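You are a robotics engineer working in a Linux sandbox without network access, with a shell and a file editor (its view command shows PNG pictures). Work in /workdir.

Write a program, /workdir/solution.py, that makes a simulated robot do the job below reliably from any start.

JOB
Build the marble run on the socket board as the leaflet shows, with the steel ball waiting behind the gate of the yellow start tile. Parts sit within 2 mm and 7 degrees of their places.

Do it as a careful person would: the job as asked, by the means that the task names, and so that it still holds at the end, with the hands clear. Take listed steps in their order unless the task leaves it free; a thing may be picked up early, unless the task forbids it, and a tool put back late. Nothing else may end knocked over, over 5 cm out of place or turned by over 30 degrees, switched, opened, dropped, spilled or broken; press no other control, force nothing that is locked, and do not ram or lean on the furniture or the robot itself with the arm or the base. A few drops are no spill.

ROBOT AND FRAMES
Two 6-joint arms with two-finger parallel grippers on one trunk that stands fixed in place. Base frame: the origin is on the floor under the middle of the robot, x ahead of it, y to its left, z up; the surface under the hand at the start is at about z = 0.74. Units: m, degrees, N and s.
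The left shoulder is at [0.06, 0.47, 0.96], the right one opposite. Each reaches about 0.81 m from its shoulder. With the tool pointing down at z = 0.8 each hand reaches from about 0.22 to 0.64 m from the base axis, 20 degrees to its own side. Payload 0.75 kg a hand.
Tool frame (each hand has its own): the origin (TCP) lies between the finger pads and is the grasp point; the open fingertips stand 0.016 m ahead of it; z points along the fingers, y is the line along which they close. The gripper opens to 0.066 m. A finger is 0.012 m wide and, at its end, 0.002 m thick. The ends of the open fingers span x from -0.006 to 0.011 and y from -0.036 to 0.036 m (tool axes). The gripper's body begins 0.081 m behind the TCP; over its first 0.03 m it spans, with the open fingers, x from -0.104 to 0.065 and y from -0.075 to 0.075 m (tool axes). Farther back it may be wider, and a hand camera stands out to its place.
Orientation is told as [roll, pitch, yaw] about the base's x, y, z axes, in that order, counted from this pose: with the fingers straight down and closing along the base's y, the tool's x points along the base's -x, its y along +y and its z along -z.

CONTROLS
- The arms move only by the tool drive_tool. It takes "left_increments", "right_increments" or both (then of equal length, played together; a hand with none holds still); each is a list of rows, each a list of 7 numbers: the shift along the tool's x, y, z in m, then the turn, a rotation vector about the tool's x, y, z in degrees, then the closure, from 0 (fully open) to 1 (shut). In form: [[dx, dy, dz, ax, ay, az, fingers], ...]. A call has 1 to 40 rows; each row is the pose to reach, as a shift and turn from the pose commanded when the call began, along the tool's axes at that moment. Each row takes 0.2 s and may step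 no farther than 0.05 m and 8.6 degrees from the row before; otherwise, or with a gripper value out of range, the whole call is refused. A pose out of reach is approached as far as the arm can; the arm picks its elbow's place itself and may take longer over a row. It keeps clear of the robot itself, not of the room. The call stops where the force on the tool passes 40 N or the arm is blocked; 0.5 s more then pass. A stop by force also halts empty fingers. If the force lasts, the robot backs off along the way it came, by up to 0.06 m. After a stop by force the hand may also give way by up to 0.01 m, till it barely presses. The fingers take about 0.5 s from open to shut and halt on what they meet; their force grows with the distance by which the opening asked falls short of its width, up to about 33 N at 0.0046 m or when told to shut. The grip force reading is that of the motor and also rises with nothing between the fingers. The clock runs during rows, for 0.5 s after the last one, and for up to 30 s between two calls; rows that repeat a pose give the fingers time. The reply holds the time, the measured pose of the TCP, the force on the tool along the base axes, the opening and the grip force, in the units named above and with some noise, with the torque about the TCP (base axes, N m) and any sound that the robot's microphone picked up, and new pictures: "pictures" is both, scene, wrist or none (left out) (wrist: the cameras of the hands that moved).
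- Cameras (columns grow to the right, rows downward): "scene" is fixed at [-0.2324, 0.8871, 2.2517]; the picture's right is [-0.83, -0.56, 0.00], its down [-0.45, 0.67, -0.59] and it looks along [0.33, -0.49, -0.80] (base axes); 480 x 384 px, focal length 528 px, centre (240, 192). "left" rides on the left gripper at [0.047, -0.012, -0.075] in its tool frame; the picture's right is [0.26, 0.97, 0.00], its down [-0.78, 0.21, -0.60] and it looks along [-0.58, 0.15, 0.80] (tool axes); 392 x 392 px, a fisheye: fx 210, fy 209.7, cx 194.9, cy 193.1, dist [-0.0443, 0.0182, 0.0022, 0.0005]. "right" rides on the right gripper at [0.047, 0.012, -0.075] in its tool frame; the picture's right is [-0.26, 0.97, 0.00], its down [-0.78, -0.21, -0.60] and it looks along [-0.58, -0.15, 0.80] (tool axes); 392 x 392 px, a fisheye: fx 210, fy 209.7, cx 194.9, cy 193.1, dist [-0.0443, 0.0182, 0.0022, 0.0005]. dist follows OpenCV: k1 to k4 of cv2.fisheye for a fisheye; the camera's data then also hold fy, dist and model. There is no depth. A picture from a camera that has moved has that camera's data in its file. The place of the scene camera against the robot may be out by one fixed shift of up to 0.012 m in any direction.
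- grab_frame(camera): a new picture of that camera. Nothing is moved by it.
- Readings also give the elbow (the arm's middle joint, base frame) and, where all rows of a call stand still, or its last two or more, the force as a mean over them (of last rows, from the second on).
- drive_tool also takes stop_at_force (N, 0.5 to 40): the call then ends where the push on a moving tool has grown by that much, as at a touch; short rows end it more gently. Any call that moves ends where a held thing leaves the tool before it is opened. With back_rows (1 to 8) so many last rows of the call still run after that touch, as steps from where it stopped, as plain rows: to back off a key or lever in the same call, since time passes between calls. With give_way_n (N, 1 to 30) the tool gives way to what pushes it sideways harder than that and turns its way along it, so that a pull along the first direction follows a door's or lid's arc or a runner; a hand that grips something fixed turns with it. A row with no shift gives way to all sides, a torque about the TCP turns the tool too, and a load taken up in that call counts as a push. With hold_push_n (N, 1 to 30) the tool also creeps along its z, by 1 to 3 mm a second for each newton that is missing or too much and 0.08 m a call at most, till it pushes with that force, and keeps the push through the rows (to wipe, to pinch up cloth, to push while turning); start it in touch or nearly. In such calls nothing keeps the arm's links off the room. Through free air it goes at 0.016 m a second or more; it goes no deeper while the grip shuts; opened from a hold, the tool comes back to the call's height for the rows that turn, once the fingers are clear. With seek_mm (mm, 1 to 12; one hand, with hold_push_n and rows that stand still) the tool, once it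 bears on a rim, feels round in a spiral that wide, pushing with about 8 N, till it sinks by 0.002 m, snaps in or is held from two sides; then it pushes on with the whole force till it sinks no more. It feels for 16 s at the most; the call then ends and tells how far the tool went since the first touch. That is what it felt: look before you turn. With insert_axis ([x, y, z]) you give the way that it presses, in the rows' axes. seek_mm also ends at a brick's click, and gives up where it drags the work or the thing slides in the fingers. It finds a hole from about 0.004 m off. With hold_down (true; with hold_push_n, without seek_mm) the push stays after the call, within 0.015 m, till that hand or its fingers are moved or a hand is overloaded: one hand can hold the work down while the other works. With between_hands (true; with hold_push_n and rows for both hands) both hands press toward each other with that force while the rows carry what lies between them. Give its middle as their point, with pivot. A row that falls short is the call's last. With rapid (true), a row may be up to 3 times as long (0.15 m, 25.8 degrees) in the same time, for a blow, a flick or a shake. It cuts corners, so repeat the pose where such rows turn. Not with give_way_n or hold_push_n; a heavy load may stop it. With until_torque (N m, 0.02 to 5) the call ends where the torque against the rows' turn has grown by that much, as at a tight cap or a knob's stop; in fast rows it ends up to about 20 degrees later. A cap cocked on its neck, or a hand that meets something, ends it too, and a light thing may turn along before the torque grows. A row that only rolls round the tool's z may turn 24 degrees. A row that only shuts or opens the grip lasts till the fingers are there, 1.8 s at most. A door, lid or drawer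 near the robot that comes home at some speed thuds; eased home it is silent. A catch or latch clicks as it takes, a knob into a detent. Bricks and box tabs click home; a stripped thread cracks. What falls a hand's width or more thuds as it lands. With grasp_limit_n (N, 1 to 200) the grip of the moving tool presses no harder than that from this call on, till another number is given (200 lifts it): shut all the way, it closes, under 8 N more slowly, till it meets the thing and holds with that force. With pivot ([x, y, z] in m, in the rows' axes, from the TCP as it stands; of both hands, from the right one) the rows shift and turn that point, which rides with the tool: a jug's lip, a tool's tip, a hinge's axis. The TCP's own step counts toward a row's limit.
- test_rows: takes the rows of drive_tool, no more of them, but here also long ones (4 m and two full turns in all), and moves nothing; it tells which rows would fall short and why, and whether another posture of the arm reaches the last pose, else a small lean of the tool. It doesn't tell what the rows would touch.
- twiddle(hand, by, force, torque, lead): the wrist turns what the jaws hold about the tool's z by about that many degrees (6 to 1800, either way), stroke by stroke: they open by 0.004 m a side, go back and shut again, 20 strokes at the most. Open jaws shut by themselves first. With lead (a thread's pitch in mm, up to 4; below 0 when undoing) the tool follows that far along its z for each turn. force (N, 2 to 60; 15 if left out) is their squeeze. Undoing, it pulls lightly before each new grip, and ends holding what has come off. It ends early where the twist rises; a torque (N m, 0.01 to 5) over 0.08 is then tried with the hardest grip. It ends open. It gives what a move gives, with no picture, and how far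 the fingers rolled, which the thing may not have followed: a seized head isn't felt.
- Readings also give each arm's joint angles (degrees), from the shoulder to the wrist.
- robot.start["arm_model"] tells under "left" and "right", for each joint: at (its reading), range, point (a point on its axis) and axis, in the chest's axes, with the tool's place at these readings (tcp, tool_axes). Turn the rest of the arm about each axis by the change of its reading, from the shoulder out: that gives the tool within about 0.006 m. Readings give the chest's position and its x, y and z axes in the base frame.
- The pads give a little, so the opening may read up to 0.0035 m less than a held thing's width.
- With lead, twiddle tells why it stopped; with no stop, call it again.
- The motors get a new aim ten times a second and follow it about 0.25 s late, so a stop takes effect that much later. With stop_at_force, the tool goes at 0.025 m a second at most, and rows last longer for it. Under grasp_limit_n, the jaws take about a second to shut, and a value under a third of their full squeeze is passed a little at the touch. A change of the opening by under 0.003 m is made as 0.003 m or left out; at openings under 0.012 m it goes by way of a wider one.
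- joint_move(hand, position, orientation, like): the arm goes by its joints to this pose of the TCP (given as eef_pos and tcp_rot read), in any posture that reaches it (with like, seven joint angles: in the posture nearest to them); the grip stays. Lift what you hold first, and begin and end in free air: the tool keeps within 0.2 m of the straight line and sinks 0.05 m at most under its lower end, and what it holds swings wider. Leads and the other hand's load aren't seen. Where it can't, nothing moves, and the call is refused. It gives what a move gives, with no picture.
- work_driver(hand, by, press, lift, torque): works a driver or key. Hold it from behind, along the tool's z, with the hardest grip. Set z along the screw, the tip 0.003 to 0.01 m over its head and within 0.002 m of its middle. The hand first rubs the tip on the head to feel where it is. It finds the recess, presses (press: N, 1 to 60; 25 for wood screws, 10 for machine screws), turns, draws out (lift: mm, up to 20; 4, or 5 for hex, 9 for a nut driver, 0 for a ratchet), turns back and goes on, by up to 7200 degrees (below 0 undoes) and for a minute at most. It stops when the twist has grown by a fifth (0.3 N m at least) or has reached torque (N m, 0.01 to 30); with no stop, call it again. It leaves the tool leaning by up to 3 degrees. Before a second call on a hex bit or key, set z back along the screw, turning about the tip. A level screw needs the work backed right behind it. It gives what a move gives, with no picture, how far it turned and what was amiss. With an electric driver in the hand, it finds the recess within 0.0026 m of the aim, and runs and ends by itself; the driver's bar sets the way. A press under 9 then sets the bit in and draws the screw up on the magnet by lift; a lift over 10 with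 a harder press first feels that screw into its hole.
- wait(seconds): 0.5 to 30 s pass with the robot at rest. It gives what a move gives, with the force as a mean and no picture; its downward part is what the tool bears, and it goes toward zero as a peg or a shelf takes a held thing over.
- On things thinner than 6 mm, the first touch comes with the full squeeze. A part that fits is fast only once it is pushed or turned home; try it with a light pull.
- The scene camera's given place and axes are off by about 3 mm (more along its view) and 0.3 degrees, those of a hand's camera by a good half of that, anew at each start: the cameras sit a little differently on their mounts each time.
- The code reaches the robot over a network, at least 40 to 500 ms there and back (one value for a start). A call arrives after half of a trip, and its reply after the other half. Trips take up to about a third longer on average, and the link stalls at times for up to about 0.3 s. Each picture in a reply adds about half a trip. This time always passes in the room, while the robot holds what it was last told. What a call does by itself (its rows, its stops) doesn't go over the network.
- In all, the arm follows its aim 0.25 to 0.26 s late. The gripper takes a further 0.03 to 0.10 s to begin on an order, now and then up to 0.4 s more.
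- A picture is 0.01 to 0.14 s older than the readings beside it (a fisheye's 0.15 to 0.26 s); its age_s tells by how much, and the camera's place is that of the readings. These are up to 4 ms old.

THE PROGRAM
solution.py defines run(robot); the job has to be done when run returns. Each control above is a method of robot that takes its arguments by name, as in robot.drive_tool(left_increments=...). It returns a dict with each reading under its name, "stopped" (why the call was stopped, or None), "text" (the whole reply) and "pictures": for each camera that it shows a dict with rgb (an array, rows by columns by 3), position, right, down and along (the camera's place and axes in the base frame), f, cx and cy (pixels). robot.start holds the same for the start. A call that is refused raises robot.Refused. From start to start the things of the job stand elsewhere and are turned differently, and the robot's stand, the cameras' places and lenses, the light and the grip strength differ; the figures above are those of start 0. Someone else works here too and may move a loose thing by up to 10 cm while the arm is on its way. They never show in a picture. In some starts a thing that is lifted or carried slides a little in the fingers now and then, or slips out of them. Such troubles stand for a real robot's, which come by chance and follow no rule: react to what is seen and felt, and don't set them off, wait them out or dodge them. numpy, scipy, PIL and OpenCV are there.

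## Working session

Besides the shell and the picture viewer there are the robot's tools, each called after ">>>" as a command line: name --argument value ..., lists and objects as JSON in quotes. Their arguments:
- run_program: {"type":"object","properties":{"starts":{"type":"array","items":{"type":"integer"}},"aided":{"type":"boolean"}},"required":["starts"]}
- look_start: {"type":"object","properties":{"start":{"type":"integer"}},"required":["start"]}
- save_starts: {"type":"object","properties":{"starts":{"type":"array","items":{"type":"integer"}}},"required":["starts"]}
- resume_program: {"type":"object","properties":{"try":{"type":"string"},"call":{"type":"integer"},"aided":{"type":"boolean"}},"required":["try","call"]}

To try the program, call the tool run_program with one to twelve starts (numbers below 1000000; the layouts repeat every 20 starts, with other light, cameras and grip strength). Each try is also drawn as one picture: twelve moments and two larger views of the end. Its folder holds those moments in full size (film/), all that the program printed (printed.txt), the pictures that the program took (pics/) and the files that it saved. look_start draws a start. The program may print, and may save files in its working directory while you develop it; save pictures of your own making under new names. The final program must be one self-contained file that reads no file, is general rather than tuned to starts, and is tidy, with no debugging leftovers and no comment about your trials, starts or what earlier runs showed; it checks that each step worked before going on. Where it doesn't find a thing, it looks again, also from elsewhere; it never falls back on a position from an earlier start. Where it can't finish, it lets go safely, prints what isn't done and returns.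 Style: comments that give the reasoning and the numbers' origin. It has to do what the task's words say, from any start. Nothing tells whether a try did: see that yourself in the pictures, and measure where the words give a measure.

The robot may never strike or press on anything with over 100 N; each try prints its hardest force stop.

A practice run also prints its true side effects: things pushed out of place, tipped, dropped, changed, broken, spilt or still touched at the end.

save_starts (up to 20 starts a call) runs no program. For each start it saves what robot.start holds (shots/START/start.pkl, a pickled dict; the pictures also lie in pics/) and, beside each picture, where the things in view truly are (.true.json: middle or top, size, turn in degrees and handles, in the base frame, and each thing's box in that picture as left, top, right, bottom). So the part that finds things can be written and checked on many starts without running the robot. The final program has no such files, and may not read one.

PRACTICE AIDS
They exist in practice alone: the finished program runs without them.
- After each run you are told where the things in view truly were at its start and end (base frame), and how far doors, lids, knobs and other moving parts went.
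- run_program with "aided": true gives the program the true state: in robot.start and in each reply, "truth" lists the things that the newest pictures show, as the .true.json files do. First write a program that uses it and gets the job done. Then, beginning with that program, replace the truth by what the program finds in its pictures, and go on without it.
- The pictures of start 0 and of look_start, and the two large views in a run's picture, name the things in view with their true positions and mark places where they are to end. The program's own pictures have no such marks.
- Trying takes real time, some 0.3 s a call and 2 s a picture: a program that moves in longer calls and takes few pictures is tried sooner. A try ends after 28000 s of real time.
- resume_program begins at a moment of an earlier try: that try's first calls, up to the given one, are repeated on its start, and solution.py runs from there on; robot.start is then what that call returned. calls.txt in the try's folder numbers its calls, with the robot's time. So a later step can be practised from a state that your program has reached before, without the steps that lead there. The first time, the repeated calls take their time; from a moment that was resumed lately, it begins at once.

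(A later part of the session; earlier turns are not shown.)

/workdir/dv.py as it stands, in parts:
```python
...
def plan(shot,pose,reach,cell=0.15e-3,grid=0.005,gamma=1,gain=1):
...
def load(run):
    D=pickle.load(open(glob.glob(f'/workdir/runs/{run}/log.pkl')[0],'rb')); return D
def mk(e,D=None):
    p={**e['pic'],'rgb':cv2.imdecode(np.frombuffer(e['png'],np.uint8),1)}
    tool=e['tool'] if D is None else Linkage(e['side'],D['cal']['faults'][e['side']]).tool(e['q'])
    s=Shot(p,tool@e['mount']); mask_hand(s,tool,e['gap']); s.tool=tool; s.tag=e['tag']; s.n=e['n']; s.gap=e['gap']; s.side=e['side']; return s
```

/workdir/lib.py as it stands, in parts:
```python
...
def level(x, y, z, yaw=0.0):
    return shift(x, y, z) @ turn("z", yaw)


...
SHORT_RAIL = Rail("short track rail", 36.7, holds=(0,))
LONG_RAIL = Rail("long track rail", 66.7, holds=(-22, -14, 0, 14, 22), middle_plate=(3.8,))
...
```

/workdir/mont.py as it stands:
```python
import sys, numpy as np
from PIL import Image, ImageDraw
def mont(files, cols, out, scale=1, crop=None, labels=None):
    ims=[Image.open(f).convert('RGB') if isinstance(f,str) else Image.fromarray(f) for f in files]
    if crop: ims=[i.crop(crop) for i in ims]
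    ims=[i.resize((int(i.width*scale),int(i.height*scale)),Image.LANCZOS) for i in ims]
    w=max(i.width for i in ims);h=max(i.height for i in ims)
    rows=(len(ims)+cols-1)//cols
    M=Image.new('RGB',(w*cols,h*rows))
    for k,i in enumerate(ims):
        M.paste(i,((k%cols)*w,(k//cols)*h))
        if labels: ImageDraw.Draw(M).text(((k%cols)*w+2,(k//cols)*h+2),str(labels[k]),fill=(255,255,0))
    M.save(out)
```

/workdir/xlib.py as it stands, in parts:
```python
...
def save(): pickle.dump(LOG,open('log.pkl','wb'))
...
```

View /workdir/v/a.png

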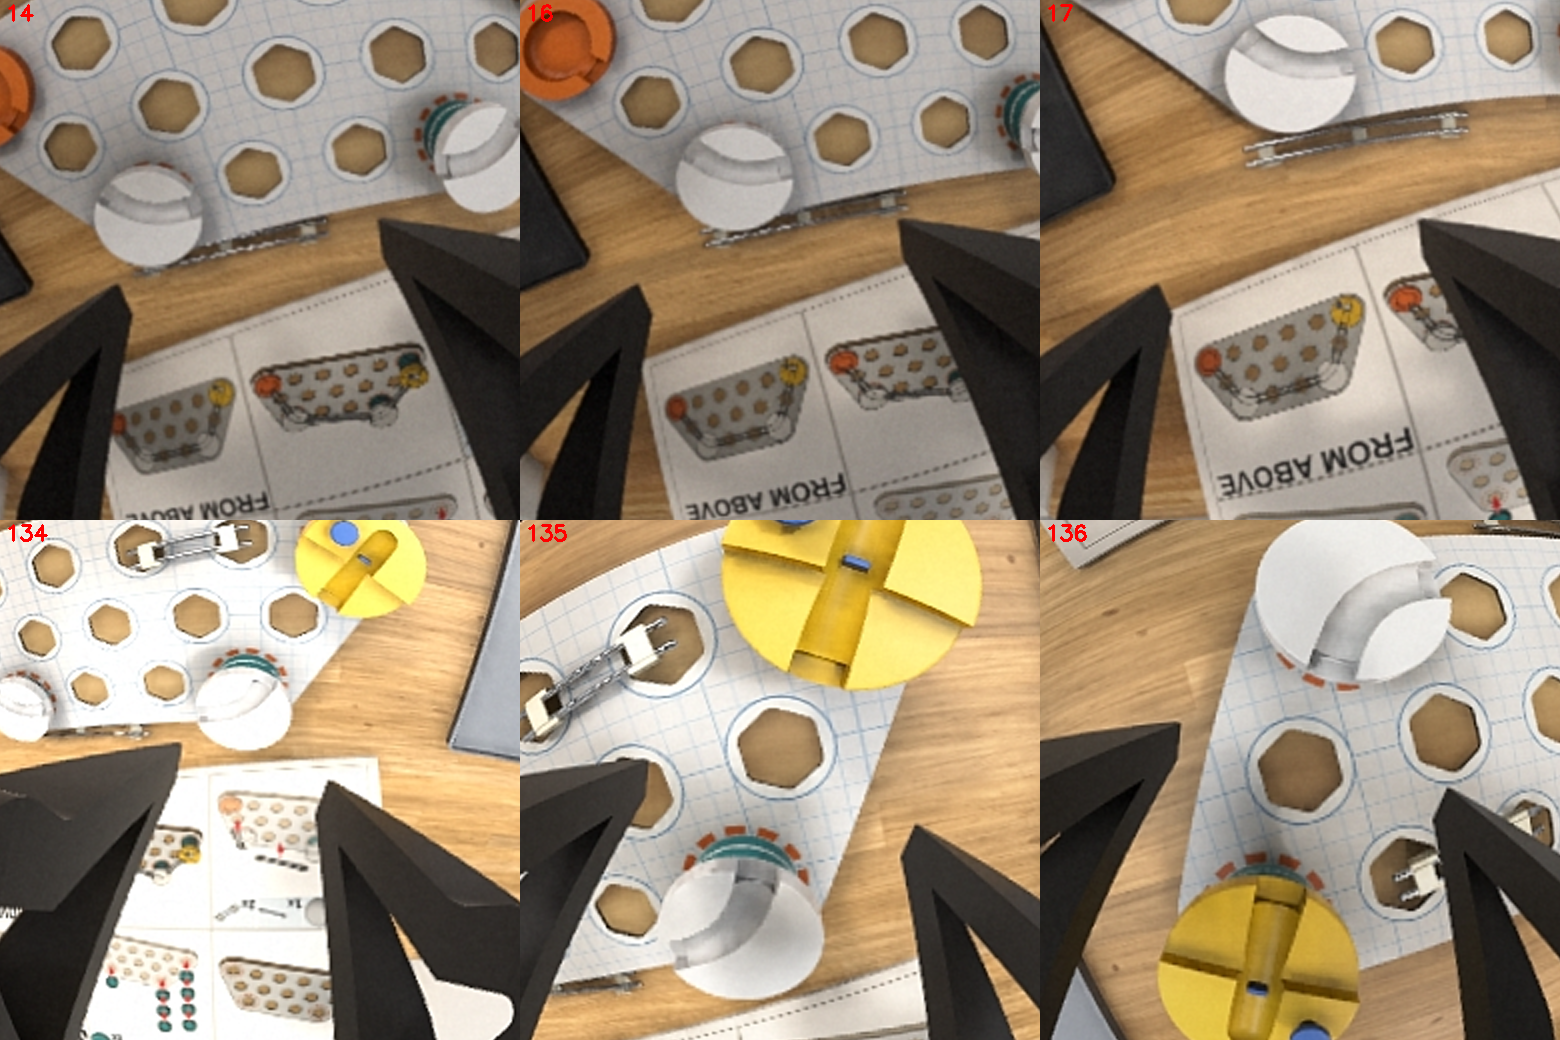

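```bash
cd /workdir && cat src/10_geometry.py src/30_pictures.py src/35_hand.py
```

```text
import copy
import itertools
from collections import Counter, namedtuple

import cv2
import numpy as np
from scipy.spatial.transform import Rotation

MM = 1e-3
DEG = np.pi / 180
inv = np.linalg.inv
norm = np.linalg.norm


class Trouble(Exception):
    """A step did not work out; the text says which."""


# --------------------------------------------------------------------------
# Poses: 4 x 4 matrices, in metres and radians
# --------------------------------------------------------------------------

def frame(rotation=np.eye(3), position=(0, 0, 0)):
    pose = np.eye(4)
    pose[:3, :3] = rotation
    pose[:3, 3] = position
    return pose


def shift(x=0.0, y=0.0, z=0.0):
    return frame(position=(x, y, z))


def turn(axis, angle):
    """A turn about the axis "x", "y" or "z"."""
    i, j = {"x": (1, 2), "y": (2, 0), "z": (0, 1)}[axis]
    pose = np.eye(4)
    pose[i, i] = pose[j, j] = np.cos(angle)
    pose[j, i] = np.sin(angle)
    pose[i, j] = -pose[j, i]
    return pose


def level(x, y, z, yaw=0.0):
    return shift(x, y, z) @ turn("z", yaw)


def carry(pose, points):
    """Points given in a pose's own axes, in the axes that the pose is given in; for one pose or many."""
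    origin = pose[:3, 3] if pose.ndim == 2 else pose[:, None, :3, 3]
    return np.asarray(points) @ np.swapaxes(pose[..., :3, :3], -1, -2) + origin


def from_step(step):
    """Six numbers (shift, rotation vector) as a pose; for one step or many."""
    pose = np.zeros(step.shape[:-1] + (4, 4))
    pose[..., :3, :3] = Rotation.from_rotvec(step[..., 3:]).as_matrix()
    pose[..., :3, 3], pose[..., 3, 3] = step[..., :3], 1
    return pose


def to_step(pose):
    return np.r_[pose[:3, 3], Rotation.from_matrix(pose[:3, :3]).as_rotvec()]


def between(start, end, share):
    step = to_step(inv(start) @ end)
    return start @ from_step(share * step)


def wrap(angle, period=2 * np.pi):
    return (angle + period / 2) % period - period / 2


def yaw_of(pose):
    return np.arctan2(pose[1, 0] - pose[0, 1], pose[0, 0] + pose[1, 1])


def lean_of(pose):
    return np.arccos(np.clip(pose[2, 2], -1, 1))


def apart(a, b):
    """The distance between two poses, seen from above."""
    return norm(a[:2, 3] - b[:2, 3])


def angle_between(a, b):
    """The turn from one pose to another, or to each of many."""
    return np.arccos(np.clip(((a[:3, :3] * b[..., :3, :3]).sum((-1, -2)) - 1) / 2, -1, 1))


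def ramp(values, zero, one):
    return np.clip((values - zero) / (one - zero), 0, 1)


def unit(vectors):
    return vectors / np.maximum(norm(vectors, axis=-1, keepdims=True), 1e-12)


# --------------------------------------------------------------------------
# Pictures, and fitting a thing's edges to them
# --------------------------------------------------------------------------

def plan_grid(reach, cell):
    ticks = np.arange(-round(reach / cell), round(reach / cell) + 1) * cell
    return np.meshgrid(ticks, ticks)


class Shot:
    """A hand camera's picture, the camera's true pose (eye) and the pixels that the hand leaves free."""

    def __init__(self, picture, eye=np.eye(4)):
        self.rgb = np.asarray(picture["rgb"], np.float32)
        self.focal = np.array([picture["f"], picture["fy"]])
        self.centre = np.array([picture["cx"], picture["cy"]])
        self.dist = np.r_[np.asarray(picture["dist"])[::-1], 1.0]
        self.eye = eye
        self.free = np.zeros(self.rgb.shape[:2], np.uint8)
        # The fisheye's circle ends at about 225 px.
        cv2.circle(self.free, tuple(int(c) for c in self.centre), 216, 1, -1)
        self.free[:4] = self.free[-4:] = self.free[:, :4] = self.free[:, -4:] = 0
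        self.blocks = []

    def behind(self, solids):
        """The same shot, with more upright cylinders in the way."""
        shot = copy.copy(self)
        shot.blocks = self.blocks + list(solids)
        return shot

    def blurred(self, pixels):
        shot = copy.copy(self)
        shot.rgb = cv2.GaussianBlur(self.rgb, (0, 0), pixels)
        return shot

    def pixels(self, points):
        seen = (points - self.eye[:3, 3]) @ self.eye[:3, :3]
        radius = np.maximum(np.hypot(seen[..., 0], seen[..., 1]), 1e-12)
        angle = np.minimum(np.arctan2(radius, seen[..., 2]), 1.5)
        scale = angle * np.polyval(self.dist, angle ** 2) / radius
        return seen[..., :2] * scale[..., None] * self.focal + self.centre

    def along_sight(self, pose, height):
        """A pose, slid along the line of sight to another height."""
        sight = (pose - self.eye)[:3, 3]
        return shift(*sight * (height - pose[2, 3]) / sight[2]) @ pose

    def sample(self, pixels, image=None, how=cv2.INTER_LINEAR):
        image = self.rgb if image is None else image
        flat = np.asarray(pixels, np.float32).reshape(-1, pixels.shape[-2], 2)
        return cv2.remap(image, flat, None, how).reshape(pixels.shape[:-1] + image.shape[2:])

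    def shows(self, points):
        """Which points are hidden neither by the hand nor by an upright cylinder in blocks."""
        shown = self.sample(self.pixels(points), self.free, cv2.INTER_NEAREST) > 0
        x, y, z = np.moveaxis(points, -1, 0)
        eye_x, eye_y, eye_z = self.eye[:3, 3]
        slope_x, slope_y = (eye_x - x) / np.maximum(eye_z - z, 1e-6), (eye_y - y) / np.maximum(eye_z - z, 1e-6)
        steep = 1 / np.maximum(slope_x ** 2 + slope_y ** 2, 1e-9)
        for (middle_x, middle_y), radius, low, high in self.blocks:
            # Up the line of sight to where it passes nearest to the cylinder's axis.
            rise = ((middle_x - x) * slope_x + (middle_y - y) * slope_y) * steep
            rise = np.minimum(np.maximum(rise, np.maximum(low - z, 0)), high - z)
            shown &= (rise < 0) | (np.hypot(x + slope_x * rise - middle_x, y + slope_y * rise - middle_y) > radius)
        return shown

    def plan(self, pose, reach, cell):
        """The square of the plane z = 0 of a pose, seen straight on (rows along its y): colours, shown, points."""
        x, y = plan_grid(reach, cell)
        points = carry(pose, np.dstack([x, y, 0 * x]))
        return self.sample(self.pixels(points)), self.shows(points), points


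class Edges:
    """Points on a thing's edges in its own axes.

    Each has the edge's direction, a direction across it, and the weights of red,
    green and blue in what grows across it (all 0: any change of colour will do).
    """

    def __init__(self, points, along, across, grows):
        self.points = np.asarray(points, float)
        self.along, self.across, self.grows = (
            np.broadcast_to(np.asarray(a, float), self.points.shape) for a in (along, across, grows))

    def fields(self):
        return self.points, self.along, self.across, self.grows

    def __add__(self, other):
        return Edges(*map(np.concatenate, zip(self.fields(), other.fields())))

    def __getitem__(self, chosen):
        return Edges(*(field[chosen] for field in self.fields()))

    def at(self, pose):
        rotation = pose[:3, :3].T
        return Edges(carry(pose, self.points), self.along @ rotation, self.across @ rotation, self.grows)


ANY = np.zeros(3)
BRIGHT = np.ones(3) / 3
RED, GREEN, BLUE = np.eye(3)


def joined(pieces):
    pieces = list(pieces)
    return sum(pieces[1:], pieces[0])


def line(start, end, across, grows, count):
    start, end = np.array(start, float), np.array(end, float)
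    share = (np.arange(count)[:, None] + 0.5) / count
    return Edges(start + (end - start) * share, unit(end - start), across, grows)


def arc(radius, z, grows, count, first=0.0, last=360.0, middle=(0.0, 0.0)):
    """Part of a level circle, between two angles in degrees; across is outward."""
    angle = (first + (np.arange(count) + 0.5) * (last - first) / count) * DEG
    out = np.c_[np.cos(angle), np.sin(angle), 0 * angle]
    return Edges(out * radius + [*middle, z], np.c_[-out[:, 1], out[:, 0], 0 * angle], out, grows)


def hexagon(apothem, z, grows, count):
    """The straight part of a hexagon's sides, two of which face along x."""
    side = line((apothem, -0.45 * apothem, z), (apothem, 0.45 * apothem, z), (1, 0, 0), grows, count)
    return joined(side.at(turn("z", k * 60 * DEG)) for k in range(6))


def edge_strength(change, grows):
    """How well changes of colour across edges (..., edges, 3) agree with what is to grow there."""
    return np.where(grows.any(-1), (change * grows).sum(-1), norm(change, axis=-1) / np.sqrt(3))


def match_scores(shot, poses, edges, blur=1.0, full=12.0):
    """For each of many poses, the share of the shown edges that have a step of `full` grey levels."""
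    poses = np.asarray(poses)
    image = cv2.GaussianBlur(shot.rgb, (0, 0), 0.7 * blur)
    step = 1.2 * blur * norm(poses[0, :3, 3] - shot.eye[:3, 3]) / shot.focal[0] * edges.across
    near, far = carry(poses, edges.points - step), carry(poses, edges.points + step)
    change = shot.sample(shot.pixels(far), image) - shot.sample(shot.pixels(near), image)
    shown = shot.shows(near) & shot.shows(far)
    strength = np.tanh(edge_strength(change, edges.grows) / full)
    return (strength * shown).sum(1) / np.maximum(shown.sum(1), 0.3 * shown.shape[1])


def search(shot, guess, edges, spread):
    """The pose near a guess at which edges match best: random tries, drawn ever closer around the best so far."""
    draws = np.random.default_rng(0)
    steps = np.zeros((1, 6))
    # To save time, what other things hide is worked out for the guess alone.
    edges = edges[shot.shows(carry(guess, edges.points))]
    if len(edges.points) < 6:
        return guess
    shot = copy.copy(shot)
    shot.blocks = []
    for scale, blur, count in ((1.0, 2.0, 2000), (0.35, 1.6, 800), (0.15, 1.2, 500), (0.07, 1.0, 500)):
        steps = np.r_[steps, draws.choice(steps, count) + scale * draws.normal(size=(count, 6))]
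        scores = match_scores(shot, guess @ from_step(steps * spread), edges, blur, 25) - 0.008 * (steps ** 2).sum(1)
        steps = steps[np.argsort(-scores)[:25]]
    return guess @ from_step(steps[0] * spread)


def nearest_steps(shot, edges, span):
    """Look up to span px to both sides of each edge: the best step's pixel, the normal, the
    step's height, and +1 or -1 as the picture gets brighter or darker along the normal."""
    pixel = shot.pixels(edges.points)
    along = unit(shot.pixels(edges.points + 0.1 * MM * edges.along) - pixel)
    normal = along[:, ::-1] * [-1, 1]
    normal *= np.sign((normal * (shot.pixels(edges.points + 0.1 * MM * edges.across) - pixel)).sum(1))[:, None]
    ticks = np.arange(-span - 1.5, span + 1.51, 0.5)
    comb = pixel[:, None] + normal[:, None] * ticks[:, None]
    colour = sum(shot.sample(comb + k * along[:, None], how=cv2.INTER_CUBIC) for k in (-1, 0, 1)) / 3
    change = colour[:, 2:] - colour[:, :-2]
    slope = edge_strength((change[:, :-2] + 2 * change[:, 1:-1] + change[:, 2:]) / 4, edges.grows[:, None])
    before, here, after, ticks = slope[:, :-2], slope[:, 1:-1], slope[:, 2:], ticks[3:-3]
    peaks = np.where((here >= before) & (here > after), here, 0)
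    best = np.arange(len(pixel)), np.argmax(peaks * np.exp(-0.5 * (ticks / span) ** 2), 1)
    curve = np.minimum(before[best] - 2 * here[best] + after[best], -1e-6)
    offset = ticks[best[1]] + np.clip(0.25 * (before[best] - after[best]) / curve, -0.5, 0.5)
    return pixel + normal * offset[:, None], normal, peaks[best], np.sign(change[:, 2:-2][best].sum(-1))


class Fit(namedtuple("Fit", "pose information matched shown")):
    """A fitted pose, how firmly the picture holds its six numbers, and how many of the shown edge points match."""

    def holds(self, share, least=10):
        return self.matched >= max(least, share * self.shown)


def fit_edges(shot, pose, edges, slack, spans=(3, 2, 1.5), expected=None, faint=3.0):
    """Shift and turn a thing till its edges lie on the picture's.

    slack is how far each of the six numbers of a step from the expected pose may be
    out.  A seventh unknown takes up that bright areas grow by some tenths of a pixel.
    """
    expected = pose if expected is None else expected
    prior = 1 / np.r_[slack, 0.2] ** 2
    glow = 0.0
    for span in spans:
        own = edges[shot.shows(carry(pose, edges.points))]
        if len(own.points) < 6:
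            return Fit(pose, np.zeros((6, 6)), 0, 0)
        found, normal, height, rises = nearest_steps(shot, own.at(pose), span)
        trust = np.clip(height / faint - 1, 0, 1)
        for round_ in range(4):
            points = carry(pose, own.points)
            pixel = shot.pixels(points)
            pull = np.stack([((shot.pixels(points + 1e-6 * axis) - pixel) * normal).sum(1) * 1e6
                             for axis in pose[:3, :3].T], 1)
            rows = np.c_[pull, np.cross(own.points, pull), -rises]
            miss = ((found - pixel) * normal).sum(1) - glow * rows[:, 6]
            # Neighbouring points err together, so each counts as good to 0.4 px only.
            weight = trust / (1 + (miss / max(0.6, span / (1 + round_))) ** 2) ** 2 / 0.4 ** 2
            information = rows.T @ (rows * weight[:, None])
            step = np.linalg.solve(information + np.diag(prior), rows.T @ (weight * miss)
                                   - prior * np.r_[to_step(inv(expected) @ pose), glow])
            pose, glow = pose @ from_step(step[:6]), glow + step[6]
    information = information[:6, :6] - np.outer(information[:6, 6], information[6, :6]) / (information[6, 6] + prior[6])
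    return Fit(pose, information, int(((np.abs(miss) < 0.8) & (height > faint)).sum()), len(miss))


def slack(across, up, lean, yaw):
    """A fit's slack from mm across, mm up, degrees of lean and degrees of yaw."""
    return np.array([across * MM, across * MM, up * MM, lean * DEG, lean * DEG, yaw * DEG])


# --------------------------------------------------------------------------
# The hand as its own camera sees it
# --------------------------------------------------------------------------

FULL_GAP = 0.066
PINCH = shift(3.6 * MM, 0, 16.3 * MM)   # midway between the fingertips' edges, where the toed-in fingers grip


def tool_pose(position, heading, tilt=0.0, roll=0.0):
    """The tool with its camera behind it as seen along heading, and its fingers tilted that way."""
    return level(*position, heading) @ turn("x", roll) @ turn("y", -tilt) @ DOWN


def drawn_back(tool, height):
    """The tool raised within the plane of its fingers, so that they slide past what lies between them."""
    way = np.array([0, 0, 1]) - tool[2, 1] * tool[:3, 1]
    return shift(*way * height / way[2]) @ tool


def nominal_mount(side):
    """The camera in the tool's axes, as the robot's description gives it."""
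    s = SIDE[side]
    axes = np.array([[0.26 * s, 0.97, 0.0], [-0.78, 0.21 * s, -0.6], [-0.58, 0.15 * s, 0.8]]).T
    return frame(Rotation.from_matrix(axes).as_matrix(), (0.047, -0.012 * s, -0.075))


def finger_corners(gap, s):
    """One finger's outline, measured in hand pictures: the near and the far corner of its
    tip, a point up its far edge and one up its back (s is the sign of its y)."""
    corners = np.array([(8.8, 0.1, 16.8), (-1.6, 0.1, 16.8), (-23.1, 5.8, -45), (16.7, 19.6, -25)]) * MM
    return (corners + (0, gap / 2, 0)) * (1, s, 1)


def hand_points(gap):
    """Points on the outside of the fingers and of the gripper's body."""
    points = []
    for s in (-1, 1):
        near, far, up, back = finger_corners(gap, s)
        outer = np.array([0, s, 0]) * MM
        for tip, root in ((near + 2 * outer, back), (far + 2 * outer, up + 20 * outer), (near, back - 16 * outer), (far, up)):
            points += [tip + share * (root - tip) for share in (0, 0.12, 0.3, 0.6, 1)]
    body = itertools.product(np.linspace(-104, 65, 7), np.linspace(-75, 75, 7))
    return np.array(points + [np.array([x, y, -81]) * MM for x, y in body if x in (-104, 65) or abs(y) == 75])


def finger_edges(gap):
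    pieces = []
    for s in (-1, 1):
        near, far, up, back = finger_corners(gap, s)
        pieces += [line(near + 0.15 * (far - near), far + 0.15 * (near - far), (0, -s, 0), BRIGHT, 6),
                   line(far + 0.03 * (up - far), up, (0, -s, 0), BRIGHT, 14),
                   line(near + 0.05 * (back - near), back, (1, 0, 0.3), BRIGHT, 14)]
    return joined(pieces)


def find_mount(side, pictures, gap):
    """The camera's true place on the hand, from the fingers' outline.

    The brightest of several pictures at each pixel shows the black fingers on a light ground.
    """
    shot = Shot({**pictures[0], "rgb": np.max([p["rgb"] for p in pictures], 0)}, nominal_mount(side))
    edges = finger_edges(gap)
    # The cameras are off by about 1 mm across their view and 2 mm along it.
    steps = itertools.product(np.arange(-4, 4.1, 0.5), np.arange(-4, 4.1, 0.5), np.arange(-7, 7.1, 1))
    tries = [shift(*shot.eye[:3, :3] @ step * MM) for step in np.array(list(steps))]
    first = tries[np.argmax(match_scores(shot, tries, edges, full=60))]
    fit = fit_edges(shot, first, edges, slack(3, 3, 0.2, 0.2), expected=np.eye(4), faint=8)
    if not fit.holds(0.7):
        raise Trouble(f"the {side} camera does not show its fingers clearly")
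    return inv(fit.pose) @ shot.eye


def mask_hand(shot, tool, gap):
    """Strike the fingers, their knuckles and the palm out of a shot's free pixels."""
    hidden = np.zeros_like(shot.free)
    for s in (-1, 1):
        near, far, up, back = finger_corners(gap, s)
        knuckle = [back + np.array([x, s * y, z]) * MM for x, y, z in ((6, 4, -6), (10, 25, -15), (-20, 60, -45))]
        corners = np.array([near, back, *knuckle, far + 1.4 * (up - far), far, near])
        outline = np.concatenate([np.linspace(a, b, 8) for a, b in zip(corners, corners[1:])])
        cv2.fillPoly(hidden, [np.int32(np.round(shot.pixels(carry(tool, outline))))], 1)
    hidden[340:] = 1
    shot.free[cv2.dilate(hidden, np.ones((5, 5), np.uint8)) > 0] = 0
```

```bash
cd /workdir && cat src/50_arm.py; cat rb.py; cat ev.py; cat t43.py
```

```text
# --------------------------------------------------------------------------
# Moving an arm
# --------------------------------------------------------------------------

def resting(side, q):
    """The command at which the joints rest at q; they sag in proportion to their load."""
    return q - np.array([0, 0.18, 0.075, 0.6, 0.6, 0]) * DEG * weight_torques(side, q)


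def stiction(side, q):
    """How far beyond that a command must lead for a joint to move (command less reading, going both ways)."""
    return np.array([0.18, 0.38 + 0.095 * weight_torques(side, q)[1], 0.47, 0.33, 0.28, 0.35]) * DEG


def bearing(side, position):
    offset = np.asarray(position)[:2] - shoulder(side)[:2]
    return np.arctan2(offset[1], offset[0])


class Arm:
    """One arm, moved in true poses and with its joints' friction allowed for."""

    def __init__(self, robot, side, calibration):
        self.robot, self.side, self.calibration = robot, side, calibration
        self.mount = nominal_mount(side)
        self.closure = 0.0
        self.picture = robot.start["pictures"].get(side)
        self.read(robot.start)
        self.command = read_pose(side, robot.start)   # rows count from it

    @property
    def linkage(self):
        return self.calibration.linkage[self.side]

    @property
    def tool(self):
        return self.linkage.tool(self.q)

    def read(self, reply):
        self.q = read_joints(self.side, reply)
        self.gap = reply[self.side + "_finger_gap"]

    def can_reach(self, pose, spare=0.0):
        return joint_room(self.linkage.solve(pose)).min() >= spare

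    def strain(self, poses):
        """A cost for each of many poses that grows toward the joints' limits; infinite close to them."""
        usual = self.linkage.bend(np.array([0, 45, 70, 0, 50, 0]) * DEG)
        room = joint_room(joints_for(self.side, poses) - usual)
        return np.where(room.min(1) > 3 * DEG, 2 * (ramp(room, 15 * DEG, 0) ** 2).sum(1), np.inf)

    def swing(self, q):
        """Go by joint_move, which also sets the command anew; only for free air."""
        self.command = chain(self.side, resting(self.side, q))[0]
        angles = Rotation.from_matrix((self.command @ DOWN)[:3, :3]).as_euler("xyz", degrees=True)
        try:
            self.robot.joint_move(hand=self.side, position=self.command[:3, 3].tolist(), orientation=angles.tolist())
        except self.robot.Refused as refusal:
            raise Trouble(f"the {self.side} arm refused a move: {refusal}") from refusal
        # It returns as the arm arrives, and a picture is up to 0.26 s old.
        self.read(self.robot.wait(seconds=0.5))

    def play(self, commands):
        """Send joint commands, one a row; steps that are too long for a row are split."""
        poses, last = [], self.command
        for q in commands:
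            pose = chain(self.side, q)[0]
            step = to_step(inv(last) @ pose)
            parts = 1 + int(max(norm(step[:3]) / 0.049, norm(step[3:]) / (8.5 * DEG)))
            poses += [between(last, pose, (k + 1) / parts) for k in range(parts)]
            last = pose
        for first in range(0, len(poses), 40):
            batch = poses[first:first + 40]
            steps = [to_step(inv(self.command) @ pose) for pose in batch]
            rows = [np.r_[step[:3], step[3:] / DEG, self.closure].tolist() for step in steps]
            reply = self.robot.drive_tool(**{self.side + "_increments": rows})
            self.read(reply)
            self.command = batch[-1]
            if reply["stopped"] or "out of reach" in reply["text"]:
                self.swing(self.q)
                raise Trouble(f"the {self.side} arm was stopped: {reply['stopped'] or 'out of reach'}")

    def follow(self, path):
        """Go through joint readings, one a row, each joint's command leading it by its friction."""
        commands, lead, last = [], np.zeros(6), self.q
        for q in path:
            lead = np.clip(lead + (q - last) / (0.15 * DEG), -1, 1)
            commands.append(resting(self.side, q) + lead * stiction(self.side, q))
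            last = q
        self.play(commands + [commands[-1], resting(self.side, last)])

    def straight(self, start, end, speed):
        step = to_step(inv(start) @ end)
        rows = 1 + int(max(norm(step[:3]) / (0.2 * speed), norm(step[3:]) / (7 * DEG)))
        return [self.linkage.solve(between(start, end, (k + 1) / rows)) for k in range(rows)]

    def move(self, *poses, speed=0.15):
        """Go in straight lines through true poses."""
        self.follow([q for a, b in zip((self.tool,) + poses, poses) for q in self.straight(a, b, speed)])

    def sweep(self, start, end, speed=0.2):
        """The way between two poses by the joints, at a height that changes evenly."""
        q0, q1 = self.linkage.solve(start), self.linkage.solve(end)
        rows = 1 + int(max(norm((end - start)[:3, 3]) / (0.2 * speed), np.abs(q1 - q0).max() / (7 * DEG)))
        path = []
        for share in np.arange(1, rows + 1) / rows:
            q = q0 + share * (q1 - q0)
            pose = self.linkage.tool(q)
            pose[2, 3] = start[2, 3] + share * (end[2, 3] - start[2, 3])
            lifted = self.linkage.solve(pose)
            path.append(lifted if joint_room(lifted).min() > -3 * DEG else q)
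        return path

    def lever(self, point):
        """How a point that rides with the tool shifts and turns with each joint."""
        _, points, axes = chain(self.side, self.q + self.linkage.bend(self.q))
        return np.r_[np.cross(axes, point - points).T, axes.T]

    @staticmethod
    def best_nudge(effects, miss):
        """The step of all joints but the shoulder that leaves the least miss, though each joint that moves adds scatter."""
        scatter = np.array([0.08, 0.2, 0.12, 0.18, 0.16]) * DEG
        long = 1.5 * DEG   # longer steps are shunned: they gain little where two joints nearly do the same
        options = []
        for used in list(itertools.product((0, 1), repeat=5))[1:]:
            rows = effects * used
            step = np.linalg.solve(rows.T @ rows + np.eye(5) / long ** 2, rows.T @ miss)
            options.append((norm(rows @ step - miss) ** 2 + norm(step / long) ** 2 + norm(rows * scatter) ** 2 / 2, step))
        return np.insert(min(options, key=lambda option: option[0])[1], 1, 0.0)

    def line_up(self, held, goal, within, above, tries=14):
        """Bring what rides on the tool (held) to where lowering the shoulder alone takes it to the goal.

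        The joints move in jerks of about 0.2 degrees.  That is 2 mm from the shoulder
        but 0.6 mm from the wrist, so the wrist is nudged till a jerk lands well.  This is
        done so far above the goal that nothing is touched; within is in the goal's axes.
        """
        heading = turn("z", -np.arctan2(goal[1, 0], goal[0, 0]))[:3, :3]
        weights = np.delete(np.kron(np.eye(2), heading) / within[:, None], 2, 0)
        for number in range(tries):
            now = self.tool @ held
            lever = self.lever(now[:3, 3])
            miss = np.r_[(goal - now)[:3, 3], to_step(goal @ inv(now))[3:]]
            high = -miss[2]
            # Whatever changes the height will be made up for by the shoulder.
            levelled = weights @ (np.eye(6) - np.outer(lever[:, 1] / lever[2, 1], np.eye(6)[2]))
            miss, others = levelled @ miss, levelled @ np.delete(lever, 1, 1)
            if norm(miss) < 1.35 + 0.05 * number:
                return True
            step = self.best_nudge(others, miss)
            # Any joint may go a jerk farther than it is meant to.
            lowest = high + lever[2] @ step - norm(lever[2] * (step != 0)) * 0.25 * DEG
            if min(high, lowest) < above - 2.5 * MM:
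                self.lower(min(high, lowest) - above)
                continue
            stick = stiction(self.side, self.q)
            far = np.abs(step) > 0.3 * DEG
            rest = resting(self.side, self.q + np.where(far, step, 0))
            push = np.where(far, stick, np.maximum(np.abs(step) / 0.22, 1.3 * stick)) * np.sign(step)
            self.play([rest + push] * (2 if far.any() else 1) + [rest])
        return False

    def lower(self, depth, speed=0.02):
        """Lower the hand by the shoulder alone, so that the other joints stay as they were lined up."""
        angle = -depth / self.lever(self.tool[:3, 3])[2, 1]
        rows = 1 + int(abs(depth) / (0.2 * speed))
        self.follow([self.q + np.eye(6)[1] * angle * (k + 1) / rows for k in range(rows)])

    def set_gap(self, gap):
        """Open or shut the fingers while the arm rests."""
        self.closure = float(np.clip(1 - gap / FULL_GAP, 0, 1))
        self.play([resting(self.side, self.q)] * 2)

    def shot(self):
        """The latest picture, with the camera's pose as now calibrated."""
        shot = Shot(self.picture, self.tool @ self.mount)
        mask_hand(shot, self.tool, self.gap)
        return shot

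    def look(self):
        self.picture = self.robot.grab_frame(camera=self.side)["pictures"][self.side]
        return self.shot()


from ev import *
class FakeRobot:
    def __init__(s): s.start=pickle.load(open('shots/0/start.pkl','rb')); s.Refused=Exception
def rebuild(D,R):
    b=Builder(FakeRobot()); b.calibration.linkage={s:Linkage(s,f) for s,f in R['faults'].items()}; b.calibration.place=R['place']
    b.site=Site(b.calibration.board); b.site.board=R['board']; b.planner=Planner(b.site,b.arms)
    for x in b.site.steps: x.pose=R['built'].get(x.name)
    b.site.loose=[Part(KN[n],p) for n,p in R['loose']]
    for a in b.arms: a.mount=R['mounts'][a.side]
    return b
def states(D): return [e for e in D['ev'] if e['what']=='state']
from dv import *
KN={k.name:k for k in (RISER,BEND,CATCH,START,SHORT_RAIL,LONG_RAIL,BALL)}
def f1(a): return '['+' '.join('%.1f'%x for x in np.ravel(a))+']'
def gdesc(e):
    g=e['pose']@e['grip']; z=g[:3,2]; return '%s%.0f'%(e['side'][0].upper(),np.degrees(np.arccos(-z[2])))
def lines(D,pat='',scan=False):
    cur=None;out=[]
    for e in D['ev']:
        if pat and not any(p in e['step'] for p in pat.split('|')): continue
        if e['step']!=cur: cur=e['step']; out.append('\n== '+cur+' t=%.0f:'%e['clock'])
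        w=e['what']
        if w=='locate':
            if e['phase']=='scan' and not scan: continue
            out.append('#%d %s %d/%d %s;'%(e['shot'],e['phase'][:4],e['fit'][2],e['fit'][3],f1(st(inv(e['guess'])@e['fit'][0]))))
        elif w=='approach': out.append('\n  LEG %s %s c%.1f n=%d;'%(gdesc(e),'final' if e['final'] else 'relay',e['cost'],e['n']))
        elif w=='pick': out.append('gap %.1f held%s\n  '%(e['gap']*1e3,f1(st(e['grip']@e['held']))))
        elif w=='track_board': out.append('B %d/%d;'%e['fit'][2:])
        elif w=='line_up': out.append('LU%d%s;'%(e['n']-e['n0'],'' if e['ok'] else '!'))
        elif w=='check': out.append('CHECK %s %s'%(e['ok'],f1(e['miss'])))
        elif w=='trouble': out.append('TROUBLE(n=%d) %s;'%(e['n'],e['text']))
    return ' '.join(out)
def brief(D):
    S={}
    for e in D['ev']:
        s=S.setdefault(e['step'],[]); w=e['what']
        if w=='approach': s.append(gdesc(e))
        elif w=='locate' and e['phase']=='insert' or w=='track_seat' and 'ball' in e['step'] and e['phase']=='track_seat' and 0: s.append('.')
        elif w=='track_tile' and e['phase']=='straighten': s.append('%+.1f%s'%(e['twist'],'' if e['ok'] else '?'))
        elif w=='check': s.append('' if e['ok'] else 'X'+f1(e['miss']))
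        elif w=='trouble': s.append('T')
    return ' '.join(k.replace('riser ','r').replace(' of tower ','/').replace('the ','').replace('rail from tower ','rail').replace(' to ','').replace(' tile','').replace('white ','').replace('orange ','').replace('yellow ','').replace(' behind gate','')+':'+''.join(v) for k,v in S.items() if k)
def show(D,k,S=2,crop=None,gamma=1,over=True):
    s=mk(D['shots'][k]); items=[]; c=None
    for e in D['ev']:
        if e['shot']==k and e['what']=='locate' and e['phase']!='scan':
            kind=KN[e['kind']]; P=e['fit'][0]; E=kind.edges(eye_of(s,P)); pts=carry(P,E.points); c=s.pixels(P[:3,3][None])[0]
            items.append((pts[s.behind(e['blocks']).shows(pts)],(0,255,0)))
    im=draw(s,items if over else [],S,gamma=gamma)
    if crop:
        c=np.array([196,150]) if c is None else c; x,y=(np.clip(c,crop,392-crop)*S).astype(int); im=im[y-crop*S:y+crop*S,x-crop*S:x+crop*S]
    return np.ascontiguousarray(im)
if __name__=='__main__':
    if len(sys.argv)==2:
        for r in sorted(glob.glob(f'runs/{sys.argv[1]}*')): print(r[5:],brief(load(r[5:])))
    else: print(lines(load(sys.argv[1]),sys.argv[2]))
# replay the scans of the tiles' tray
from rb import *
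for r in sorted(glob.glob(f'runs/{sys.argv[1]}*/log.pkl')):
    D=pickle.load(open(r,'rb')); b=None; out=[]
    for e in D['ev']:
        if e['what']=='state': b=rebuild(D,e); step=e['step']
        if e['what']=='scan' and 'riser' not in step:
            b.site.scan(mk(D['shots'][e['shot']]),[k for k in KINDS if k is not RISER])
            old=[(n,p) for n,p in e['loose'] if 'riser' not in n]; new=[(p.kind.name,p.pose) for p in b.site.loose if p.kind is not RISER]
            same=lambda a,L:any(a[0]==c[0] and apart(a[1],c[1])<0.006 for c in L)
            out.append('#%d:%d'%(e['shot'],len(old))+''.join(' -%s%s'%(a[0][:5],f1(a[1][:3,3]*1e3)) for a in old if not same(a,new))+''.join(' +%s%s'%(a[0][:5],f1(a[1][:3,3]*1e3)) for a in new if not same(a,old)))
    print(r[5:-8],' '.join(out),flush=True)
```

```bash
cd /workdir && export OMP_NUM_THREADS=1 OPENBLAS_NUM_THREADS=1 && cat dv.py | head -40; cat > t45.py <<'EOF'
from rb import *
D=load('030_start149')
ims=[]
for k,kind,P in ((135,SHORT_RAIL,level(0.405,0.03,0.7587,np.pi/2)),(134,SHORT_RAIL,level(0.405,0.03,0.7587,np.pi/2)),(17,LONG_RAIL,level(0.558,-0.09,0.7432,np.pi/2))):
    s=mk(D['shots'][k]); c,sh,pts=s.plan(P,0.085,0.00025)
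    ims.append(np.uint8(np.clip(c,0,255))[200:-200])
Image.fromarray(np.concatenate(ims,0)).save('v/a.png')
EOF
python3 t45.py && echo ok
```

```text
from lib import *
import pickle, json, glob, sys
from mont import mont
np.set_printoptions(precision=2,suppress=True,linewidth=200)
def draw(shot,items=(),S=2,mask=False,gamma=1):
    rgb=255*(np.clip(shot.rgb,0,255)/255)**gamma
    if mask: rgb=np.where(shot.free[...,None]>0,rgb,rgb*0.5+[60,0,60])
    img=np.ascontiguousarray(cv2.resize(rgb.astype(np.uint8),None,fx=S,fy=S,interpolation=cv2.INTER_CUBIC))
    for P,col in items:
        for p in shot.pixels(np.atleast_2d(P)):
            if np.all(np.isfinite(p)) and np.abs(p).max()<2000: cv2.circle(img,(int(((p[0]+.5)*S-.5)*8),int(((p[1]+.5)*S-.5)*8)),7,col,-1,cv2.LINE_AA,3)
    return img
def plan(shot,pose,reach,cell=0.15e-3,grid=0.005,gamma=1,gain=1):
    ticks=np.arange(-round(reach/cell),round(reach/cell)+1)*cell; x,y=np.meshgrid(ticks,-ticks)
    img=shot.sample(shot.pixels(carry(pose,np.dstack([x,y,0*x]))),how=cv2.INTER_CUBIC)
    img=np.ascontiguousarray((255*np.clip(img*gain/255,0,1)**gamma).astype(np.uint8)); c=len(ticks)//2
    if grid:
        n=int(reach/grid)
        for i in range(-n,n+1):
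            for j in range(-n,n+1): cv2.circle(img,(c+int(round(i*grid/cell)),c+int(round(j*grid/cell))),1,(255,0,0) if i==0 or j==0 else (255,0,255),-1)
    return img
def overlay(img,shot,pose,reach,P,col=(0,255,0)):
    d=np.atleast_2d(P)-shot.eye[:3,3]; I=inv(pose); e=carry(I,shot.eye[:3,3]); d=d@I[:3,:3].T; q=e-d*(e[2]/d[:,2:])
    c=img.shape[0]//2; cell=reach/c
    for p in q: cv2.circle(img,(int((c+p[0]/cell)*8),int((c-p[1]/cell)*8)),8,col,-1,cv2.LINE_AA,3)
    return img
def st(M): s=to_step(M); return np.r_[s[:3]/MM,s[3:]/DEG]
def truth0(i):
    return json.load(open(f'/workdir/shots/{i%20}/pics/000_scene.true.json'))['things']
def load(run):
    D=pickle.load(open(glob.glob(f'/workdir/runs/{run}/log.pkl')[0],'rb')); return D
def mk(e,D=None):
    p={**e['pic'],'rgb':cv2.imdecode(np.frombuffer(e['png'],np.uint8),1)}
    tool=e['tool'] if D is None else Linkage(e['side'],D['cal']['faults'][e['side']]).tool(e['q'])
    s=Shot(p,tool@e['mount']); mask_hand(s,tool,e['gap']); s.tool=tool; s.tag=e['tag']; s.n=e['n']; s.gap=e['gap']; s.side=e['side']; return sTraceback (most recent call last):
  File "/workdir/t45.py", line 7, in <module>
    Image.fromarray(np.concatenate(ims,0)).save('v/a.png')
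    ^^^^^
NameError: name 'Image' is not defined
```

```bash
cd /workdir && export OMP_NUM_THREADS=1 OPENBLAS_NUM_THREADS=1 && sed -i '1a from PIL import Image' t45.py && python3 t45.py && echo ok
```

```text
ok
```

View /workdir/v/a.png

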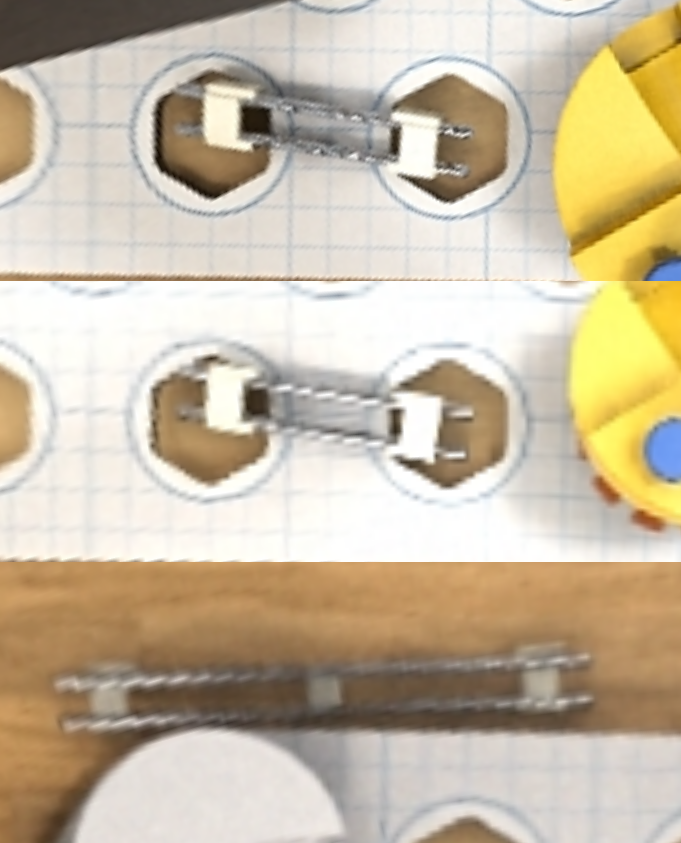

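```bash
cd /workdir && for d in runs/*; do if grep -q -i "slip\|not seen in the fingers\|left the tool\|stopped" $d/printed.txt 2>/dev/null; then echo "$d: $(grep -i "slip\|not seen in\|stopped" $d/printed.txt | cut -c1-130 | tr '\n' '|')"; fi; done; ls runs | wc -l; ls runs | tr '\n' ' '
```

```text
runs/003_start0: dict_keys(['stopped', 'text', 'taken', 'truth', 'pictures'])| left t 14.1 err mm [ -30.8  -87.5 -124.2] deg [ 3.4  4.3 -0.4] F [-16.1, 12.7, 0.2] gap 0.066 stopped in row 3 (left hand): the f|stopped in row 3 (left hand): the force on the tool passed its limit at 40 N (the readings are from after the stop); the commanded|
runs/005_start0:  right t 116.0 err mm [  9.7 -54.9 -27.5] deg [-6.  38.2 -7.7] F [-14.2, -5.5, 1.8] gap 0.0655 stopped in row 4 (right hand): the |
runs/009_start20: press 0 0 0 True 2 seen [-0.2 -0.5  2.6 -0.5 -0.1 -0.5] read [-0.2 -0.3  2.4] dq [0.03, 0.65, 0.02, -0.14, 0.08, 0.31] slip [ 0.  |press 1 0 0 False 12 seen [ 0.  -0.8  0.8 -0.3  0.3 -0.3] read [-0.  -0.9  0.8] dq [0.06, 0.95, -0.06, -0.13, -0.03, 0.07] slip [ |press 0 1 0 True 5 seen [-0.3 -0.4  2.8 -0.3 -0.2 -0.1] read [-0.5  0.   2.7] dq [-0.01, 0.62, 0.16, 0.06, 0.09, -0.07] slip [-0.1|press -1.5 0 0 True 2 seen [-1.2  0.4  3.4 -0.2  0.2 -0.9] read [-1.2  0.8  3.5] dq [0.0, 0.53, -0.05, 0.04, -0.07, -0.02] slip [-|press 0 -1.5 0 False 12 seen [-0.3 -1.4  3.  -0.9 -0.1  0. ] read [-0.1 -1.5  2.8] dq [-0.02, 0.35, -0.15, 0.04, -0.06, -0.03] sli|press 2 0 0 True 7 seen [ 2.4  0.6  3.7 -0.6 -0.2 -0.3] read [2.2 0.9 3.8] dq [0.0, 0.81, -0.23, 0.18, 0.2, -0.11] slip [-0.2 -0. |press 0 2.2 0 True 3 seen [ 1.   2.8  3.5  0.1 -0.2 -0.3] read [0.9 2.7 3.7] dq [-0.01, 0.25, -0.02, -0.01, -0.13, 0.1] slip [-0.1|press -3 0 0 True 5 seen [-2.8  0.7  3.7 -0.4 -0.7 -0.7] read [-2.8  1.   3.5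] dq [0.08, 0.24, -0.14, -0.11, -0.01, 0.37] slip [ 0|press 0 0 4 True 7 seen [ 0.7  1.3  3.8  0.  -0.7  3.4] read [0.9 1.4 4.1] dq [-0.03, 0.57, -0.04, 0.19, -0.27, -0.04] slip [-0.  |press 0 0 8 True 6 seen [ 0.9 -0.2  3.6  0.1 -0.6  8.3] read [ 0.7 -0.   3.6] dq [-0.02, 0.42, -0.06, -0.09, 0.04, 0.02] slip [-0.|press 0 0 14 True 9 seen [ 0.2  1.2  3.8  0.8 -1.  13.6] read [-0.2  1.1  3.6] dq [0.11, 0.46, -0.38, -0.1, 0.39, 0.18] slip [-0.1|
runs/009_start45: press 0 0 0 True 2 seen [ 0.  -0.5  0.5 -0.  -0.5  0.8] read [ 0.1 -0.5  0.5] dq [-0.01, 0.77, -0.06, -0.09, -0.18, 0.03] slip [ 0|press 1 0 0 True 4 seen [ 1.6 -0.4  3.5  0.2 -0.5  0.5] read [ 1.5 -0.4  3.5] dq [0.0, 0.66, -0.1, -0.16, 0.12, 0.11] slip [-0.  -|press 0 1 0 True 1 seen [ 0.6  1.6  3.3  0.6 -0.8 -0.6] read [0.4 1.5 3.3] dq [0.02, 0.59, 0.04, -0.08, -0.14, 0.05] slip [-0.1  0|press -1.5 0 0 False 12 seen [-0.9 -0.6  3.3  0.7 -0.8  0.4] read [-1.5 -0.2  3.2] dq [-0.02, 0.26, 0.02, -0.08, 0.02, 0.06] slip |press 0 -1.5 0 True 5 seen [-0.1 -1.1  2.8 -0.3  0.2 -0. ] read [-0.4 -1.   2.9] dq [0.01, 1.01, -0.04, 0.12, -0.05, -0.04] slip [|press 2 0 0 True 1 seen [ 1.  -0.1  3.4 -0.1 -0.2 -0.1] read [ 1.9 -0.5  3.4] dq [-0.03, 0.7, -0.05, 0.02, 0.19, -0.02] slip [-0.1|press 0 2.2 0 True 10 seen [-0.   1.6  3.5  0.3 -0.6 -0.1] read [-0.2  1.8  3.1] dq [-0.03, 0.84, -0.08, 0.01, 0.17, -0.02] slip [|press -3 0 0 True 2 seen [-2.3 -0.2  3.4  0.1 -0.3  0.3] read [-2.6 -0.1  3.2] dq [-0.0, 0.37, -0.05, -0.09, 0.02, 0.03] slip [-0.|press 0 0 4 True 3 seen [ 0.2 -0.3  1.1 -0.5  0.5  3.7] read [ 0.  -0.1  0.8] dq [-0.02, 0.98, -0.11, 0.04, 0.01, 0.07] slip [ 0. |press 0 0 8 True 2 seen [ 0.  -0.5  2.9 -0.4  0.1  8.1] read [ 0.1 -0.3  2.8] dq [-0.02, 0.27, -0.13, -0.04, 0.17, 0.04] slip [ 0.|press 0 0 14 True 4 seen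 [ 0.1 -0.4  3.   0.  -0.3 13.4] read [0.4 0.2 3.1] dq [-0.02, 0.79, -0.16, 0.08, 0.08, 0.0] slip [-0.1 -0|
runs/010_start20: riser 1 of tower 2: the teal riser is not seen in the fingers|the rail from tower 2 to 3: the long track rail is not seen in the fingers|
runs/010_start25: the rail from tower 2 to 3: the long track rail is not seen in the fingers|
runs/011_start25: Trouble: the short track rail is not seen in the fingers|
runs/015_start46: Trouble: the long track rail is not seen in the fingers|Trouble: the long track rail is not seen in the fingers|
runs/017_start61: Trouble: the long track rail is not seen in the fingers|
runs/017_start67: Trouble: the long track rail is not seen in the fingers|
runs/021_start67: Trouble: the long track rail is not seen in the fingers|Trouble: the long track rail is not seen in the fingers|
runs/026_start138: Trouble: the left arm was stopped: stopped in row 25 (left hand): the held thing left the tool; the commanded pose is now the meas|
runs/028_start134: Trouble: the long track rail is not seen in the fingers|
runs/029_start140: Trouble: the left arm was stopped: stopped in row 1 (left hand): the held thing left the tool; the commanded pose is now the measu|
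runs/029_start142: Trouble: the left arm was stopped: stopped in row 16 (left hand): the held thing left the tool; the commanded pose is now the meas|
runs/029_start159: Trouble: the right arm was stopped: stopped in row 12 (right hand): the held thing left the tool; the commanded pose is now the me|
runs/030_start149: Trouble: the right arm was stopped: test drop at [0.5082, -0.0391, 0.8201]|Trouble: the left arm was stopped: test drop at [0.4595, 0.0892, 0.8348]|
66
002_start9 003_start0 004_start0 005_start0 006_start0 006_start1 006_start2 007_start0 007_start1 007_start2 008_start0 008_start21 008_start42 008_start6 009_start20 009_start45 010_start20 010_start25 010_start26 011_start25 012_start25 013_start25 014_start25 015_start23 015_start46 015_start47 016_start46 017_start61 017_start63 017_start67 017_start74 018_start74 019_start74 020_start74 021_start67 022_start104 022_start108 022_start110 022_start111 023_start110 024_start104 025_start112 025_start113 025_start115 025_start116 025_start117 025_start118 026_start121 026_start122 026_start123 026_start124 026_start126 026_start130 026_start134 026_start138 027_start134 028_start134 029_start140 029_start141 029_start142 029_start145 029_start147 029_start149 029_start154 029_start159 030_start149 
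```

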